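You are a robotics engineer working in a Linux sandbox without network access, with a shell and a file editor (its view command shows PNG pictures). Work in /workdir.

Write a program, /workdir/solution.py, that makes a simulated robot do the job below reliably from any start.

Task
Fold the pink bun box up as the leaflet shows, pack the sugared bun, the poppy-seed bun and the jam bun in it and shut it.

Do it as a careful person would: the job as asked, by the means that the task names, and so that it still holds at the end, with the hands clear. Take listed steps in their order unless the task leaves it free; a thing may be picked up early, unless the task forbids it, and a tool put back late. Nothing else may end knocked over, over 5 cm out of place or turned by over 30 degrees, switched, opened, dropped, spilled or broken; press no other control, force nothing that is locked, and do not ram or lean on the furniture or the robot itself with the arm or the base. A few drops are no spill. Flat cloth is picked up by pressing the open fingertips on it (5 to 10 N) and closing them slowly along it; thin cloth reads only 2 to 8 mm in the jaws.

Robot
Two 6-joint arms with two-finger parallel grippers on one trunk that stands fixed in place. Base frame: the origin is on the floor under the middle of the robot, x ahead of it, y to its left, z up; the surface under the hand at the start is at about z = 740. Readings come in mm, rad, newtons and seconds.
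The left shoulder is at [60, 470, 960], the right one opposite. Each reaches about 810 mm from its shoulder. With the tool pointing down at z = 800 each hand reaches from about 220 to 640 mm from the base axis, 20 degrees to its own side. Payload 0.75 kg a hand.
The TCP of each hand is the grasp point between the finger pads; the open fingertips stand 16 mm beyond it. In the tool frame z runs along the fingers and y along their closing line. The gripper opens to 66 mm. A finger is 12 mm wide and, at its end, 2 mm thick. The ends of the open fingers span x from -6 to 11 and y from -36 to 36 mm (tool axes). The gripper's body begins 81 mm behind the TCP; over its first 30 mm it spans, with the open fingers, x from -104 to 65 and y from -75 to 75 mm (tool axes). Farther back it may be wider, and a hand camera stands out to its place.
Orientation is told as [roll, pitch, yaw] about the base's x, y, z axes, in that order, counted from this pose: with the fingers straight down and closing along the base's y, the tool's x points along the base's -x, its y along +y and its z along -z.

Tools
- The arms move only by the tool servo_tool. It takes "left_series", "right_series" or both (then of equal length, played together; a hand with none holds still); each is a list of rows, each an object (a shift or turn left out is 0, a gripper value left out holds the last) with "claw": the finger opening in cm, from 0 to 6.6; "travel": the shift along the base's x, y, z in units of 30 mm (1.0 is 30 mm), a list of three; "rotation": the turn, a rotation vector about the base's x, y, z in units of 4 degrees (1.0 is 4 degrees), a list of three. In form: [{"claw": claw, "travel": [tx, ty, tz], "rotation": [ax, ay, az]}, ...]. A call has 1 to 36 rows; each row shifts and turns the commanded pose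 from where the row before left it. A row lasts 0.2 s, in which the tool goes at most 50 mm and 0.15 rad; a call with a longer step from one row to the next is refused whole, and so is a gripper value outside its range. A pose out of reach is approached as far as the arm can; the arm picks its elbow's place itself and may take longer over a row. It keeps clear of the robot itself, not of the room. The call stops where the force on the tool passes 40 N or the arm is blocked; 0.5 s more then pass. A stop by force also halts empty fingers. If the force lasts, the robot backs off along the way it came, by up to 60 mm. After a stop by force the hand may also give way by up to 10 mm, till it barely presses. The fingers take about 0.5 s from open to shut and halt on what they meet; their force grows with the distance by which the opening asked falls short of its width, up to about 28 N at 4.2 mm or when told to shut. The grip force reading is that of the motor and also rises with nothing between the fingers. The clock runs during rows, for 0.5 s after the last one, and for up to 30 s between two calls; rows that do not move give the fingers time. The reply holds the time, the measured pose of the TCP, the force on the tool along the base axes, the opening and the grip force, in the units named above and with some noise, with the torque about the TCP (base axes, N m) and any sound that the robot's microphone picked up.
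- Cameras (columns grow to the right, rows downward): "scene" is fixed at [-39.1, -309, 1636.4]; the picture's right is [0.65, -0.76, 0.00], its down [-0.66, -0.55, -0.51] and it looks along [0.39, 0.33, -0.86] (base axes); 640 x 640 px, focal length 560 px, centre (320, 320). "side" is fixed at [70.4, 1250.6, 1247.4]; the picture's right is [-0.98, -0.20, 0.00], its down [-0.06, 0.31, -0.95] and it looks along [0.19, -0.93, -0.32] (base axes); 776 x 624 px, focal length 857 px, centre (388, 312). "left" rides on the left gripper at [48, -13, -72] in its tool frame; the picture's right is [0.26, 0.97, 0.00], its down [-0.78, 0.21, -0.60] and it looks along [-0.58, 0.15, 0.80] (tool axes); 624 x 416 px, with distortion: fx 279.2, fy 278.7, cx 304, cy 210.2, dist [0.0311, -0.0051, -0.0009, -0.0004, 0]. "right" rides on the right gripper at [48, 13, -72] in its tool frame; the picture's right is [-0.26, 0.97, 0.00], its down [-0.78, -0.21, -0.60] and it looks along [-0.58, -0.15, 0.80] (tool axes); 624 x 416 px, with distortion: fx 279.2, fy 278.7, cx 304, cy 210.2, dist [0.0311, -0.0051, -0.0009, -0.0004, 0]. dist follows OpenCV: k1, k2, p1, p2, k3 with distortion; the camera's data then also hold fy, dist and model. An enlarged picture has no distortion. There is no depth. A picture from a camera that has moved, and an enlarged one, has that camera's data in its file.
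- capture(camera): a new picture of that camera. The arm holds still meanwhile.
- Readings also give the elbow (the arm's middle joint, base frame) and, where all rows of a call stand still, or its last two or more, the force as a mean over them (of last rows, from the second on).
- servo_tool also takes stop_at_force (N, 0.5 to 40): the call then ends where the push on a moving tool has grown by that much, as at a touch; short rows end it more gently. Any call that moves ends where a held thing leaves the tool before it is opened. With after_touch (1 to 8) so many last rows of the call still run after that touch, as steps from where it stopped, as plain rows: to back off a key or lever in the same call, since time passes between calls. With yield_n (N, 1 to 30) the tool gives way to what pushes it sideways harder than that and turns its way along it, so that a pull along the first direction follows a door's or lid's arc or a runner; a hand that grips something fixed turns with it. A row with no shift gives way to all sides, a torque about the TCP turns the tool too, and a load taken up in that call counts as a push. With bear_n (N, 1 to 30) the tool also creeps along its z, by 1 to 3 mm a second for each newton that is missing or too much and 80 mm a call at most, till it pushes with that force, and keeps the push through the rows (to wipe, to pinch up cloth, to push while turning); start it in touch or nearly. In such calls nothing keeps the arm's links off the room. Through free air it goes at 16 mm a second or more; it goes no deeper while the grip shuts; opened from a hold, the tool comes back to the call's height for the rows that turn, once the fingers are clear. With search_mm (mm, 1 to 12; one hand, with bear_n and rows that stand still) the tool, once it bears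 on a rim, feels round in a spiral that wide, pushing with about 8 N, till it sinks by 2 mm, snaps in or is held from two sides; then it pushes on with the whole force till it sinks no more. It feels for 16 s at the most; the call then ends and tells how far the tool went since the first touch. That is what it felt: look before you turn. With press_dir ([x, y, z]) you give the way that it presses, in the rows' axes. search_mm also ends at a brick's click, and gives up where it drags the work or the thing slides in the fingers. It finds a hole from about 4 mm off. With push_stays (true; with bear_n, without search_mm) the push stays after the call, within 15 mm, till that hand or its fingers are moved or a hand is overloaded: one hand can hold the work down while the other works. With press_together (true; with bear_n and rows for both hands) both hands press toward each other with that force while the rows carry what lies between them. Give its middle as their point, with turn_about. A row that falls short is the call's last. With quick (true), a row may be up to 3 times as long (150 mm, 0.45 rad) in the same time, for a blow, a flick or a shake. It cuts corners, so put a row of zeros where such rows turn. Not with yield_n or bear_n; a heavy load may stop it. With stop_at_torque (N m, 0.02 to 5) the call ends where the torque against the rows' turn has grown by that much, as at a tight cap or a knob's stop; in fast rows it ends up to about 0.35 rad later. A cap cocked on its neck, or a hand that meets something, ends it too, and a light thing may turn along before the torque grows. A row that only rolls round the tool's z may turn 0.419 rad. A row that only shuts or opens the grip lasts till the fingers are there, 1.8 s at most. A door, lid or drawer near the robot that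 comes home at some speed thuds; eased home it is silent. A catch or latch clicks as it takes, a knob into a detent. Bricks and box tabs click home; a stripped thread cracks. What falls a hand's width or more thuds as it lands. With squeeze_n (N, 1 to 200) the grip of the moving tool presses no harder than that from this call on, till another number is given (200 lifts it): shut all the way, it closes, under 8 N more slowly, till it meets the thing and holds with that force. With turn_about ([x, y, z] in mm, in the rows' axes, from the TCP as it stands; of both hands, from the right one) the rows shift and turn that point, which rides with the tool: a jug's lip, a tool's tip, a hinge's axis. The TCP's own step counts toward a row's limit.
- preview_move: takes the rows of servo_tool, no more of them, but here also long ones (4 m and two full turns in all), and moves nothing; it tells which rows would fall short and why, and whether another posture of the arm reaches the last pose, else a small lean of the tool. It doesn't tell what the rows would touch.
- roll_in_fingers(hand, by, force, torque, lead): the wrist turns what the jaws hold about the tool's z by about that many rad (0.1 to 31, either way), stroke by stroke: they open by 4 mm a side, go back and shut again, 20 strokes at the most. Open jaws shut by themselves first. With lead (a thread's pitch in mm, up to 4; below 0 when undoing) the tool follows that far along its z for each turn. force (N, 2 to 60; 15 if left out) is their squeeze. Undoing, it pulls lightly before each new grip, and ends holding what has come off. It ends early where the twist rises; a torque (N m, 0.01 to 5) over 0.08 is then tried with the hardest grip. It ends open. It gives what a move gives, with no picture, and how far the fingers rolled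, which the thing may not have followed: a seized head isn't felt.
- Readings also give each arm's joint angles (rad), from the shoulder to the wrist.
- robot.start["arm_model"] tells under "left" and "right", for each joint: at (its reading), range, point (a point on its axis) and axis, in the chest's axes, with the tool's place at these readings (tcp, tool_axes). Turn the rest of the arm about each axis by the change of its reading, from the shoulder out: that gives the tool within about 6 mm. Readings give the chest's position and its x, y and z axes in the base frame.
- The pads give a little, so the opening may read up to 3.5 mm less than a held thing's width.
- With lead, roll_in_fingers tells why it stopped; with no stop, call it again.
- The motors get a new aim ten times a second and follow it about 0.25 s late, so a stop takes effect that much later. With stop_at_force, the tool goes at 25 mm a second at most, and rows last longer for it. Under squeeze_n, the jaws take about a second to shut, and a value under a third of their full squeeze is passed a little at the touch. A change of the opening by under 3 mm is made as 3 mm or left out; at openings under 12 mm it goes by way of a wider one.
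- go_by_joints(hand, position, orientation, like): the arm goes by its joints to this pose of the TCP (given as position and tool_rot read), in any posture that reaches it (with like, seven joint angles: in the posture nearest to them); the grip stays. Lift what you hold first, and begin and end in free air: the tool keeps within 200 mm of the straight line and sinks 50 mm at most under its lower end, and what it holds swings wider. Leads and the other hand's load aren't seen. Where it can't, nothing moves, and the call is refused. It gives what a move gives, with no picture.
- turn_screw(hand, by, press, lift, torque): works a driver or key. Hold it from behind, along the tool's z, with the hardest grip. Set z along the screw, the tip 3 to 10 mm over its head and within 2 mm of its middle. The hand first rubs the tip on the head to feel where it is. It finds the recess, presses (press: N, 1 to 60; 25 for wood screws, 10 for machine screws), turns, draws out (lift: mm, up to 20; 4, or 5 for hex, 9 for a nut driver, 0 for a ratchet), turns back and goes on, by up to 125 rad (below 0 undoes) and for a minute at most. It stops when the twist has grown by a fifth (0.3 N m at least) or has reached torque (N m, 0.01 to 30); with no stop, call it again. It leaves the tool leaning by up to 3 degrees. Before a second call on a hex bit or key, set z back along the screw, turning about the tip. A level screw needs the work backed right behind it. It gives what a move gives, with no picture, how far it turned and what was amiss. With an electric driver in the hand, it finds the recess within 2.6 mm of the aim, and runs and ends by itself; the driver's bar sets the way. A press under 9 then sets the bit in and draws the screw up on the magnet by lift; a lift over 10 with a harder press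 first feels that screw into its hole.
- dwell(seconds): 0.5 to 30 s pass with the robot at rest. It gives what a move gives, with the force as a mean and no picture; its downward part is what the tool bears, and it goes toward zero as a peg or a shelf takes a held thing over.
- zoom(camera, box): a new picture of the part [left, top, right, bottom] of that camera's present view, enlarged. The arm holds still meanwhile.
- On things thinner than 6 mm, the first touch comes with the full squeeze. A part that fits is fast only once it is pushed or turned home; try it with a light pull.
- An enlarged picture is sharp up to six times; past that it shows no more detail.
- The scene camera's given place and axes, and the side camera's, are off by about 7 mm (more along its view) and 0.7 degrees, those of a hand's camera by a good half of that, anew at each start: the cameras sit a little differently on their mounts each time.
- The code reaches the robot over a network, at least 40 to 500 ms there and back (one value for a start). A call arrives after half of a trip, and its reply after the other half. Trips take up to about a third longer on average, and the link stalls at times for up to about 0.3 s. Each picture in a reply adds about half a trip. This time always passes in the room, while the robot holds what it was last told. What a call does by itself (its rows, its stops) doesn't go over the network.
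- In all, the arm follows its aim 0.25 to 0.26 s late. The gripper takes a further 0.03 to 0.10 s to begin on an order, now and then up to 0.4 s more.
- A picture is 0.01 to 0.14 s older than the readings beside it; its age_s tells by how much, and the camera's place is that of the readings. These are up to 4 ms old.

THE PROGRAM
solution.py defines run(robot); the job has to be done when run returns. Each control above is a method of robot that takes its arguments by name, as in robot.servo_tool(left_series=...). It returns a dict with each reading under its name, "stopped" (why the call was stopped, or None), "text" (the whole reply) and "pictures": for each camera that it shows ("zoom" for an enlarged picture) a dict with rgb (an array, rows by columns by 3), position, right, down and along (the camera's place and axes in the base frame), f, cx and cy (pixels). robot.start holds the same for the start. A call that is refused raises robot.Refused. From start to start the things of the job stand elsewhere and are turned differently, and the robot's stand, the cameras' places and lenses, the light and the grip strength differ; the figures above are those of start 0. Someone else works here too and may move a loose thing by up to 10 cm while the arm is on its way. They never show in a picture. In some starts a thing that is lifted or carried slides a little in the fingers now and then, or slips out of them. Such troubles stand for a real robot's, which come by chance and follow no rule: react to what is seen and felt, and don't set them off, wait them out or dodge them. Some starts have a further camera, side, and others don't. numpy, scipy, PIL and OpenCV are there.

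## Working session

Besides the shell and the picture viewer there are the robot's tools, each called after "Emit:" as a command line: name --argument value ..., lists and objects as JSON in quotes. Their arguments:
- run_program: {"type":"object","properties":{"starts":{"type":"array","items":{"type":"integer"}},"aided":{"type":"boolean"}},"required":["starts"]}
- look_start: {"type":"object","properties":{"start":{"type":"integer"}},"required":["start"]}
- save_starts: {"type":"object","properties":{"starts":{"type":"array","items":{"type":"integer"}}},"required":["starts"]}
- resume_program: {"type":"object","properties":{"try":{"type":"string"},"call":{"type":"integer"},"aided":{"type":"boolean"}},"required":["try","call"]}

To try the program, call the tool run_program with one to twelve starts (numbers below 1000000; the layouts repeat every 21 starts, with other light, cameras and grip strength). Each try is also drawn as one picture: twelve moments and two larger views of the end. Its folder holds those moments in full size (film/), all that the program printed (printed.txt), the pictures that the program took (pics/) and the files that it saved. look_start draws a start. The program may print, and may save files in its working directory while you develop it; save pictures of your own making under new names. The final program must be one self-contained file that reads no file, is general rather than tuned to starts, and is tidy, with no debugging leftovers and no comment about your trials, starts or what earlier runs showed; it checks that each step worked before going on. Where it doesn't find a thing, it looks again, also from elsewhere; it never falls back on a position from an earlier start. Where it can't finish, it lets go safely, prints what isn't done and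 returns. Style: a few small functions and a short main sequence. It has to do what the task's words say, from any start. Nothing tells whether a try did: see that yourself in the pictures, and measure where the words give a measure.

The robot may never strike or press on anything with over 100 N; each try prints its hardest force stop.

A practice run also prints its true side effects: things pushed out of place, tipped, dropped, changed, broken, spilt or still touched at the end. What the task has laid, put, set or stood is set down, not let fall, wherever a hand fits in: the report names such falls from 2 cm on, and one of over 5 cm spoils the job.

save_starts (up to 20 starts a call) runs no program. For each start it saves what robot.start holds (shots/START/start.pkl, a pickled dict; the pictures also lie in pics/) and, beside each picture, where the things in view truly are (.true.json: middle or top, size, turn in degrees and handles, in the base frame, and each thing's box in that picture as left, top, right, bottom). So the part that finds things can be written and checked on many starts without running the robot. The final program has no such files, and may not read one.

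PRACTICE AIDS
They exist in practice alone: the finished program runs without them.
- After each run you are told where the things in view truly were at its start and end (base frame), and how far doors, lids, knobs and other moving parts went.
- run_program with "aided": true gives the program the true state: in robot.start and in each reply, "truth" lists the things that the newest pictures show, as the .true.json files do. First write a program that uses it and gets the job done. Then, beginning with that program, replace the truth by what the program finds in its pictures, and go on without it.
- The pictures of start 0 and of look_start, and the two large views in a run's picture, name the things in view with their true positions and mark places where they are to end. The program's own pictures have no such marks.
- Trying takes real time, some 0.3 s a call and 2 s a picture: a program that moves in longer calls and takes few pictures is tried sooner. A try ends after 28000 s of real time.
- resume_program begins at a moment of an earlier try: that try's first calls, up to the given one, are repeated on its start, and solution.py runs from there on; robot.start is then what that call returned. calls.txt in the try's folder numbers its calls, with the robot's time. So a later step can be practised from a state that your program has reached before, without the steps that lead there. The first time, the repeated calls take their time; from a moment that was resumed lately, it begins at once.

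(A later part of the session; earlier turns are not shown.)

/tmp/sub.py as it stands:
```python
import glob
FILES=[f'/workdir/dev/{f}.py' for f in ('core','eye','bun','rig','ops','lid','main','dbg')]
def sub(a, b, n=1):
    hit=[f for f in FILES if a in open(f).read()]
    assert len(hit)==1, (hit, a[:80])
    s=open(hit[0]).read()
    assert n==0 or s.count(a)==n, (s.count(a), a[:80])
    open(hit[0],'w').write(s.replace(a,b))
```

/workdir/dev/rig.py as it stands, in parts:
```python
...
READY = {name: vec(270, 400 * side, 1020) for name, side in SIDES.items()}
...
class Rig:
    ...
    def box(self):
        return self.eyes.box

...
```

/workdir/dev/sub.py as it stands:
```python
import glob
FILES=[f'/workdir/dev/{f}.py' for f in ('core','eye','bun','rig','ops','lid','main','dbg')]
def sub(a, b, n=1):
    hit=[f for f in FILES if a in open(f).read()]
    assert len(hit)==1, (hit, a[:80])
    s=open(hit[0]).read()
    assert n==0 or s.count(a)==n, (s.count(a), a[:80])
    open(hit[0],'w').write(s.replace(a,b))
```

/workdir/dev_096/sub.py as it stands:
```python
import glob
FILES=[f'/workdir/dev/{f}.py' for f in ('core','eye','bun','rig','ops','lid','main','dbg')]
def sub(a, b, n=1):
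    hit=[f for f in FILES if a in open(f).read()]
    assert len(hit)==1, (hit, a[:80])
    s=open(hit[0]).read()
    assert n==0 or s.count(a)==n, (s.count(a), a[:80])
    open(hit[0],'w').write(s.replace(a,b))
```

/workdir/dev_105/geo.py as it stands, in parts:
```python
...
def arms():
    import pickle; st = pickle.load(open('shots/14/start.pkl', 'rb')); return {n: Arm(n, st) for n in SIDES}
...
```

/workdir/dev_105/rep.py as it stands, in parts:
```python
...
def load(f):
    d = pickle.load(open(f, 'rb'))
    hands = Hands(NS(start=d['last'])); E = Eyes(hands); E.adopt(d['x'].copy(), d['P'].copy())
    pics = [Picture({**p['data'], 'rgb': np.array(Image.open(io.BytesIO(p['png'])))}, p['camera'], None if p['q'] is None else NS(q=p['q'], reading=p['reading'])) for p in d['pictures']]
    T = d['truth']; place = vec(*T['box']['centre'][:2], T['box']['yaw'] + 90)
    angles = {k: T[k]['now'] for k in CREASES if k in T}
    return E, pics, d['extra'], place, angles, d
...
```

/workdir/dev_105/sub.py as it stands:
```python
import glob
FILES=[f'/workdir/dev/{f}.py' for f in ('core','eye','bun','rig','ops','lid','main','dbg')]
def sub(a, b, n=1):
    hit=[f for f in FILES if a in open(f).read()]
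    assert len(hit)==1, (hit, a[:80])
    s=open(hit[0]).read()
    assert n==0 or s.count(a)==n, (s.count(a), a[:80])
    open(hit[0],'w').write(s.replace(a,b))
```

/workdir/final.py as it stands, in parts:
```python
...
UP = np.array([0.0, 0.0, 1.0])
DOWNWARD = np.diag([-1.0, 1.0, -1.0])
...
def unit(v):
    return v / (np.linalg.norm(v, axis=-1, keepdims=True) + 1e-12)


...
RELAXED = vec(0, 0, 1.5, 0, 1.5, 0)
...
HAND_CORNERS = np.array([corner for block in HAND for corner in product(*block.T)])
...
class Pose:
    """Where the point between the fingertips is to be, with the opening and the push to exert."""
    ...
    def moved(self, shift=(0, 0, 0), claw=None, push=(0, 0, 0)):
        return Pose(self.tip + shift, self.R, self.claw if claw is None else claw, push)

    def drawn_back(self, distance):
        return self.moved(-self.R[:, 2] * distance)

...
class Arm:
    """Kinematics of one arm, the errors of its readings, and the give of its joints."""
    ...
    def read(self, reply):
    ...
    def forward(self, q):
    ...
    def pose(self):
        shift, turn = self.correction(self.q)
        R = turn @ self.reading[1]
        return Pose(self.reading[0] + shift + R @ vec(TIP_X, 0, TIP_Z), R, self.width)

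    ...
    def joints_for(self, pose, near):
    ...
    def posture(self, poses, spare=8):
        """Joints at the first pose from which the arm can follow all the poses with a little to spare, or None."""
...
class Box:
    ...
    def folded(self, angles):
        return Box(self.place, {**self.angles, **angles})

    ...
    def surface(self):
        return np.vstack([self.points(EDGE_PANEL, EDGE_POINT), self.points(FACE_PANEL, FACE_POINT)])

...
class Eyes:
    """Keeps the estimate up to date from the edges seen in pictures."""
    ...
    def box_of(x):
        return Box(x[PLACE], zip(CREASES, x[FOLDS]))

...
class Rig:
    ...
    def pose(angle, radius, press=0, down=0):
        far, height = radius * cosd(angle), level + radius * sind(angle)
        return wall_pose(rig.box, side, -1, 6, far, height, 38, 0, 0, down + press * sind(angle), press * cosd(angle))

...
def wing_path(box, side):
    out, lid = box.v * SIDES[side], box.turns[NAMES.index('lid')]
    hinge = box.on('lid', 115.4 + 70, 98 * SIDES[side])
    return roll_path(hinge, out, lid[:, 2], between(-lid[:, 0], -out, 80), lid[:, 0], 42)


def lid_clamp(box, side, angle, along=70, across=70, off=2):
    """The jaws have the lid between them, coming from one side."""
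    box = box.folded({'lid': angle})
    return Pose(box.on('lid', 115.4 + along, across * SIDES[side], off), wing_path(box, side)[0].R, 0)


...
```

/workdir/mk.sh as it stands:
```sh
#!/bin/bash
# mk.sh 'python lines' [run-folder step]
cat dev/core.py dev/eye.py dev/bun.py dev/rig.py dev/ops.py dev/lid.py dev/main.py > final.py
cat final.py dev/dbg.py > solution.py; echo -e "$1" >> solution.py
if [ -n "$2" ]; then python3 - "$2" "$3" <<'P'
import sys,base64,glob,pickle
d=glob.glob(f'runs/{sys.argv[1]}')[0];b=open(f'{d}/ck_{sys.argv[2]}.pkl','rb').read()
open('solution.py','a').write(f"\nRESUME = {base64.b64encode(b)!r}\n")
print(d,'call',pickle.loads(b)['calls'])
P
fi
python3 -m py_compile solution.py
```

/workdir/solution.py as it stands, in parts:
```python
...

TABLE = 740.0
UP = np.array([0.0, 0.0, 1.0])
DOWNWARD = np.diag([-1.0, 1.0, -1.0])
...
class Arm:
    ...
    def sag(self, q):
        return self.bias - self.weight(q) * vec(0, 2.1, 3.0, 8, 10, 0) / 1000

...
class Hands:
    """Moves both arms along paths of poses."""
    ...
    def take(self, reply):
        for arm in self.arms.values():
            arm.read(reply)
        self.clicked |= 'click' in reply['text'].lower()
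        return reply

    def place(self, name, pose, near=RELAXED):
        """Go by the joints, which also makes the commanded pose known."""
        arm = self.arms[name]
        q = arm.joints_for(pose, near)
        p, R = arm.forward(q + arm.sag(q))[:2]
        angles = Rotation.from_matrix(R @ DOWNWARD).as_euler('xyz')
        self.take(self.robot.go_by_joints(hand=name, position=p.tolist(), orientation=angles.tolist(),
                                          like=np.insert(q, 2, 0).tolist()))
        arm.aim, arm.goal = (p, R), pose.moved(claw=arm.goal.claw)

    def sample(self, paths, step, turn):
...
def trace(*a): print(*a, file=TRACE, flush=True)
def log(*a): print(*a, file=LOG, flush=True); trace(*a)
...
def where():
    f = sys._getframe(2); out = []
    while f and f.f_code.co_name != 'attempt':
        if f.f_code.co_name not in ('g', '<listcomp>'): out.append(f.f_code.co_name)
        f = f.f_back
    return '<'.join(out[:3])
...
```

```bash
cd /workdir; sed -n 802,807p runs/110_start226/calls.txt; grep " 80[2-5]$" runs/110_start226/margins.txt; for r in runs/109_* runs/110_*; do grep "travel take_right_wing" $r/margins.txt | awk '{printf "%s/%s ", $4, $6}'; done; echo; cat > /tmp/a.py <<'E'
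exec(open('/workdir/dev/rep.py').read())
np.set_printoptions(precision=2)
S0 = pickle.load(open('/workdir/shots/219/start.pkl', 'rb'))
for run in ('110_start226', '110_start233', '110_start231', '110_start241','110_start260'):
    s = pickle.load(open(f'/workdir/runs/{run}/ck_13.pkl', 'rb'))
    arm = Arm('right', S0); arm.error = s['arms']['right']['error']; box = Eyes.box_of(s['eyes']['x']).folded({'lid': -6})
    path = wing_path(box, 'right'); pose = path[0].drawn_back(45)
    top = pose.drawn_back(20); top = top.moved(UP * max(0, box.surface()[:, 2].max() + 30 - top.tip[2]))
    q = arm.posture([top, pose.drawn_back(20), pose, *path, *[lid_clamp(box, 'right', a) for a in (0, 30, 60)]], 0)
    print(run, box.place, top.tip, q, 'from', arm.joints_for(Pose(READY['right'], DOWNWARD), RELAXED), 'stand', np.maximum((top.tip + HAND_CORNERS @ top.R.T)[:,0]-156, (top.tip + HAND_CORNERS @ top.R.T)[:,2]-884).min())
print(top.R)
E
python3 /tmp/a.py
```

```text
802 1629.6 s servo_tool
803 1631.6 s servo_tool
804 1635.1 s go_by_joints
805 1635.7 s capture
806 1636.1 s zoom
807 1638.0 s servo_tool
rows move<fold_wings<shut_lid left 215.0 27.0 180 802
travel take_right_wing<fold_wings<shut_lid right 15 99 35 803
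15/30 15/39 15/36 15/29 15/40 15/29 15/33 15/28 15/21 15/47 15/32 15/32 15/31 15/35 15/36 15/35 15/32 15/38 15/36 15/39 15/35 15/35 15/30 15/31 15/26 15/29 
110_start226 [347.55  48.57  -1.78] [ 441.05 -140.53  992.24] [ 0.3   0.36  1.88 -1.52 -1.21  1.08] from [ 0.32 -0.45  2.09 -0.01  1.51  0.35] stand 203.80536650674964
110_start233 [347.23  51.78  -1.12] [ 441.82 -136.2   992.4 ] [ 0.32  0.38  1.85 -1.57 -1.2   1.08] from [ 0.33 -0.43  2.08 -0.05  1.52  0.35] stand 205.85076509839206
110_start231 [347.27  50.89   0.03] [ 445.35 -135.16  992.44] [ 0.34  0.39  1.83 -1.58 -1.23  1.07] from [ 0.36 -0.45  2.09 -0.05  1.5   0.35] stand 211.1294514604952
110_start241 [345.89  51.52  -2.18] [ 435.79 -138.13  992.55] [ 0.32  0.34  1.91 -1.49 -1.19  1.05] from [ 0.32 -0.44  2.08  0.01  1.52  0.36] stand 197.64212585462724
110_start260 [337.49  65.74  -0.56] [ 434.6  -121.33  992.3 ] [ 0.34  0.37  1.85 -1.47 -1.18  1.06] from [ 0.31 -0.44  2.08  0.03  1.52  0.33] stand 199.48859142206135
[[-0.12 -0.99 -0.01]
 [-0.17  0.01  0.98]
 [-0.98  0.12 -0.17]]
```

```bash
cd /workdir; cat > /tmp/a.py <<'E'
exec(open('/workdir/dev/rep.py').read())
S0 = pickle.load(open('/workdir/shots/219/start.pkl', 'rb'))
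out=[]
for d in sorted(glob.glob('/workdir/runs/1[01][09]_*'))+['/workdir/runs/098_start177']:
    try: s = pickle.load(open(f'{d}/ck_13.pkl', 'rb'))
    except Exception: continue
    arm = Arm('right', S0); arm.error = s['arms']['right']['error']; box = Eyes.box_of(s['eyes']['x']).folded({'lid': -6})
    path = wing_path(box, 'right'); pose = path[0].drawn_back(45)
    top = pose.drawn_back(20); top = top.moved(UP * max(0, box.surface()[:, 2].max() + 30 - top.tip[2]))
    q1 = arm.posture([top, pose.drawn_back(20), pose, *path, *[lid_clamp(box, 'right', a) for a in (0, 30, 60)]], 0)
    q0 = arm.joints_for(Pose(READY['right'], DOWNWARD), RELAXED)
    P = np.array([arm.forward(q0 + (q1 - q0) * t)[0] for t in np.linspace(0, 1, 21)]); e = unit(P[-1] - P[0])
    t = np.clip((P - P[0]) @ e, 0, np.linalg.norm(P[-1] - P[0])); dev = np.linalg.norm(P - P[0] - t[:, None] * e, axis=1)
    out.append((round(dev.max()), d[-12:], round(min(P[0, 2], P[-1, 2]) - P[:, 2].min()), P[10]))
for o in sorted(out, key=lambda o:-o[0]): print(*o)
E
python3 /tmp/a.py
```

```text
202 110_start230 0 [ 546. -308. 1069.]
201 109_start232 0 [ 555. -333. 1068.]
201 109_start240 0 [ 560. -336. 1074.]
201 110_start228 0 [ 550. -324. 1070.]
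200 109_start227 0 [ 550. -324. 1065.]
200 109_start234 0 [ 539. -294. 1072.]
200 109_start235 0 [ 553. -334. 1075.]
199 110_start231 0 [ 546. -314. 1069.]
199 110_start233 0 [ 549. -330. 1063.]
199 110_start255 0 [ 537. -301. 1070.]
199 098_start177 0 [ 561. -333. 1072.]
197 109_start229 0 [ 555. -347. 1069.]
197 109_start242 0 [ 546. -326. 1066.]
197 109_start243 0 [ 550. -333. 1065.]
197 110_start225 0 [ 552. -332. 1070.]
197 110_start260 0 [ 546. -331. 1062.]
196 110_start226 0 [ 545. -336. 1063.]
195 109_start237 0 [ 541. -324. 1068.]
195 109_start238 0 [ 535. -308. 1066.]
195 110_start224 0 [ 551. -339. 1062.]
195 110_start250 0 [ 553. -349. 1064.]
194 109_start236 0 [ 540. -329. 1055.]
194 109_start239 0 [ 538. -330. 1055.]
194 110_start223 0 [ 545. -342. 1063.]
193 110_start241 0 [ 540. -335. 1059.]
```

```bash
cd /workdir; python3 - <<'E'
exec(open('/workdir/dev/sub.py').read())
sub('''    def place(self, name, pose, near=RELAXED):
        """Go by the joints, which also makes the commanded pose known."""
        arm = self.arms[name]
        q = arm.joints_for(pose, near)
        p, R = arm.forward(q + arm.sag(q))[:2]
        angles = Rotation.from_matrix(R @ DOWNWARD).as_euler('xyz')
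        self.take(self.robot.go_by_joints(hand=name, position=p.tolist(), orientation=angles.tolist(),
                                          like=np.insert(q, 2, 0).tolist()))
        arm.aim, arm.goal = (p, R), pose.moved(claw=arm.goal.claw)
''', '''    def swing(self, arm, q):
        """Go by the joints, which also makes the commanded pose known."""
        p, R = arm.forward(q + arm.sag(q))[:2]
        angles = Rotation.from_matrix(R @ DOWNWARD).as_euler('xyz')
        self.take(self.robot.go_by_joints(hand=arm.name, position=p.tolist(), orientation=angles.tolist(),
                                          like=np.insert(q, 2, 0).tolist()))
        arm.aim, arm.goal = (p, R), arm.pose().moved(claw=arm.goal.claw)

    def place(self, name, pose, near=RELAXED):
        """Swing to a pose. A swing that is refused as too wide is made in halves, if it passes high over the table."""
        arm = self.arms[name]
        q = arm.joints_for(pose, near)
        halfway = (arm.q + q) / 2
        try:
            self.swing(arm, q)
        except self.robot.Refused:
            if arm.forward(halfway)[0][2] < OVERHEAD:
                raise
            self.swing(arm, halfway)
            self.swing(arm, q)
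        arm.goal = pose.moved(claw=arm.goal.claw)
''')
sub("TABLE = 740.0\n", "TABLE, OVERHEAD = 740.0, 1020.0\n")
E
cat > dev/refuse.py <<'E'
_sw = Hands.swing
def swing(self, arm, q):
    q0 = arm.q; P = np.array([arm.forward(q0 + (q - q0) * t)[0] for t in np.linspace(0, 1, 11)]); e = unit(P[-1] - P[0])
    t = np.clip((P - P[0]) @ e, 0, np.linalg.norm(P[-1] - P[0])); dev = np.linalg.norm(P - P[0] - t[:, None] * e, axis=1).max()
    if dev > 140 or min(P[0, 2], P[-1, 2]) - P[:, 2].min() > 30: trace('   SWING', self.robot.calls, where(), arm.name, round(dev), round(min(P[0, 2], P[-1, 2]) - P[:, 2].min()), P[5])
    if dev > FORCE_REFUSE: log('   FORCED REFUSAL', self.robot.calls, arm.name, P[5]); raise self.robot.Refused('forced')
    try: _sw(self, arm, q)
    except self.robot.Refused as e: log('   REFUSAL', self.robot.calls, where(), arm.name, round(dev), P[5], e); raise
    if np.abs(arm.q - q).max() > 0.1: log('   OFF', arm.name, (arm.q - q) * 100)
Hands.swing = swing
FORCE_REFUSE = 999
E
./mk.sh 'MAX_TROUBLES = 4' 110_start226 13; cat dev/refuse.py >> solution.py; echo "FORCE_REFUSE = 185" >> solution.py
```

```text
runs/110_start226 call 795
```

Emit:
resume_program --try "110_start226" --call 795 --aided true

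```text
start 226: the program ran to its end; ended at 1800 s after 85 calls; force stops 0; side effects: none; picture: runs/111_start226/film.png
truly, at the start (base frame, mm): pink bun box middle [273.0, 157.0, 741.0], turned -74.0 degrees; sugared bun middle [449.0, -291.0, 762.0], turned 157.0 degrees; pink bun box inside top [277.0, 158.0, 742.0], turned -74.0 degrees; poppy-seed bun middle [483.0, -213.0, 762.0], turned -133.0 degrees; jam bun middle [517.0, -135.0, 762.0], turned -63.0 degrees; bun platter middle [483.0, -213.0, 745.0], turned -23.0 degrees; pink bun box back wall middle [355.0, 179.0, 741.0], turned to -0.0 degrees (shut 90.0, open 0.0); pink bun box right inner wall middle [328.0, -39.0, 741.0], turned to 0.0 degrees (shut 90.0, open 0.0); pink bun box right back ear middle [387.0, 57.0, 741.0], turned to 0.0 degrees (shut 90.0, open 0.0); pink bun box right outer wall middle [310.0, 25.0, 741.0], turned to -0.0 degrees (shut 90.0, open 0.0); pink bun box lid middle [435.0, 202.0, 741.0], turned to -0.0 degrees (shut 90.0, open 0.0); pink bun box right wall top middle [319.0, -7.0, 741.0], turned to 0.0 degrees (shut 90.0, open 0.0); pink bun box front wall middle [192.0, 134.0, 741.0], turned to 0.0 degrees (shut 90.0, open 0.0); pink bun box right lid wing middle [468.0, 86.0, 741.0], turned to 0.0 degrees (shut 90.0, open 0.0); pink bun box right front ear middle [227.0, 12.0, 741.0], turned to -0.0 degrees (shut 90.0, open 0.0); pink bun box left back ear middle [319.0, 301.0, 741.0], turned to 0.0 degrees (shut 90.0, open 0.0)
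truly, at the end (base frame, mm): pink bun box middle [356.0, 43.0, 741.0], turned -97.0 degrees; sugared bun middle [382.0, 103.0, 754.0], turned 147.0 degrees; pink bun box inside top [360.0, 42.0, 742.0], turned -97.0 degrees; poppy-seed bun middle [365.0, -15.0, 754.0], turned -145.0 degrees; jam bun middle [356.0, 44.0, 754.0], turned -73.0 degrees; checked towel middle [319.0, 572.0, 760.0], its own corners [[289.0, 641.0, 741.0], [413.0, 591.0, 741.0], [435.0, 497.0, 741.0], [216.0, 552.0, 742.0]], 22% lying open
truly, parts that move: pink bun box back wall turns from 90 (shut) to 0 (open) degrees: -0 at the start, -0.1 to 91.2 on the way, 91 at the end; pink bun box right inner wall turns from 90 (shut) to 0 (open) degrees: 0 at the start, -0.4 to 155.7 on the way, 85.4 at the end; pink bun box right back ear turns from 90 (shut) to 0 (open) degrees: 0 at the start, 0 to 168.5 on the way, 89.5 at the end; pink bun box right outer wall turns from 90 (shut) to 0 (open) degrees: -0 at the start, -0.2 to 90.5 on the way, 89.6 at the end; pink bun box lid turns from 90 (shut) to 0 (open) degrees: -0 at the start, -5 to 91.3 on the way, 91.2 at the end; pink bun box right wall top turns from 90 (shut) to 0 (open) degrees: 0 at the start, -0.4 to 95.5 on the way, 93.9 at the end; pink bun box front wall turns from 90 (shut) to 0 (open) degrees: 0 at the start, 0 to 148.3 on the way, 89.3 at the end; pink bun box right lid wing turns from 90 (shut) to 0 (open) degrees: 0 at the start, 0 to 172 on the way, 103.2 at the end
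```

```bash
cd /workdir; d=$(ls runs | tail -1); cut -c1-200 runs/$d/log.txt; grep SWING runs/$d/trace.txt
```

```text
   FORCED REFUSAL 804 right [ 549. -337. 1066.]
   822 look<look<roll_wing<fold_wings left False 25 / 69 s3 err[4. 2. 0.] rt-5 ri+5
OK 14 c=880 t=1800 [356.  43. 741.] -7 t0 front?=89 back?=91 lid?=91 tuck?=88 lw?=95 lbe?=90 lfe?=90 lo?=90 lt?=87 li?=92 rw?=103 rbe?=90 rfe?=90 ro?=90 rt?=94 ri?=85 | err[ 3.  1. -0.] 
   SWING 804 place<travel<travel right 198 0 [ 549. -337. 1066.]
   SWING 877 place<station<park right 166 3 [ 453. -265.  888.]
```

```bash
cd /workdir; ./mk.sh 'MAX_TROUBLES = 14'; cat dev/refuse.py dev/fault.py >> solution.py; python3 -m py_compile solution.py; grep -n "rig.trouble\b" solution.py
```

```text
(no output)
```

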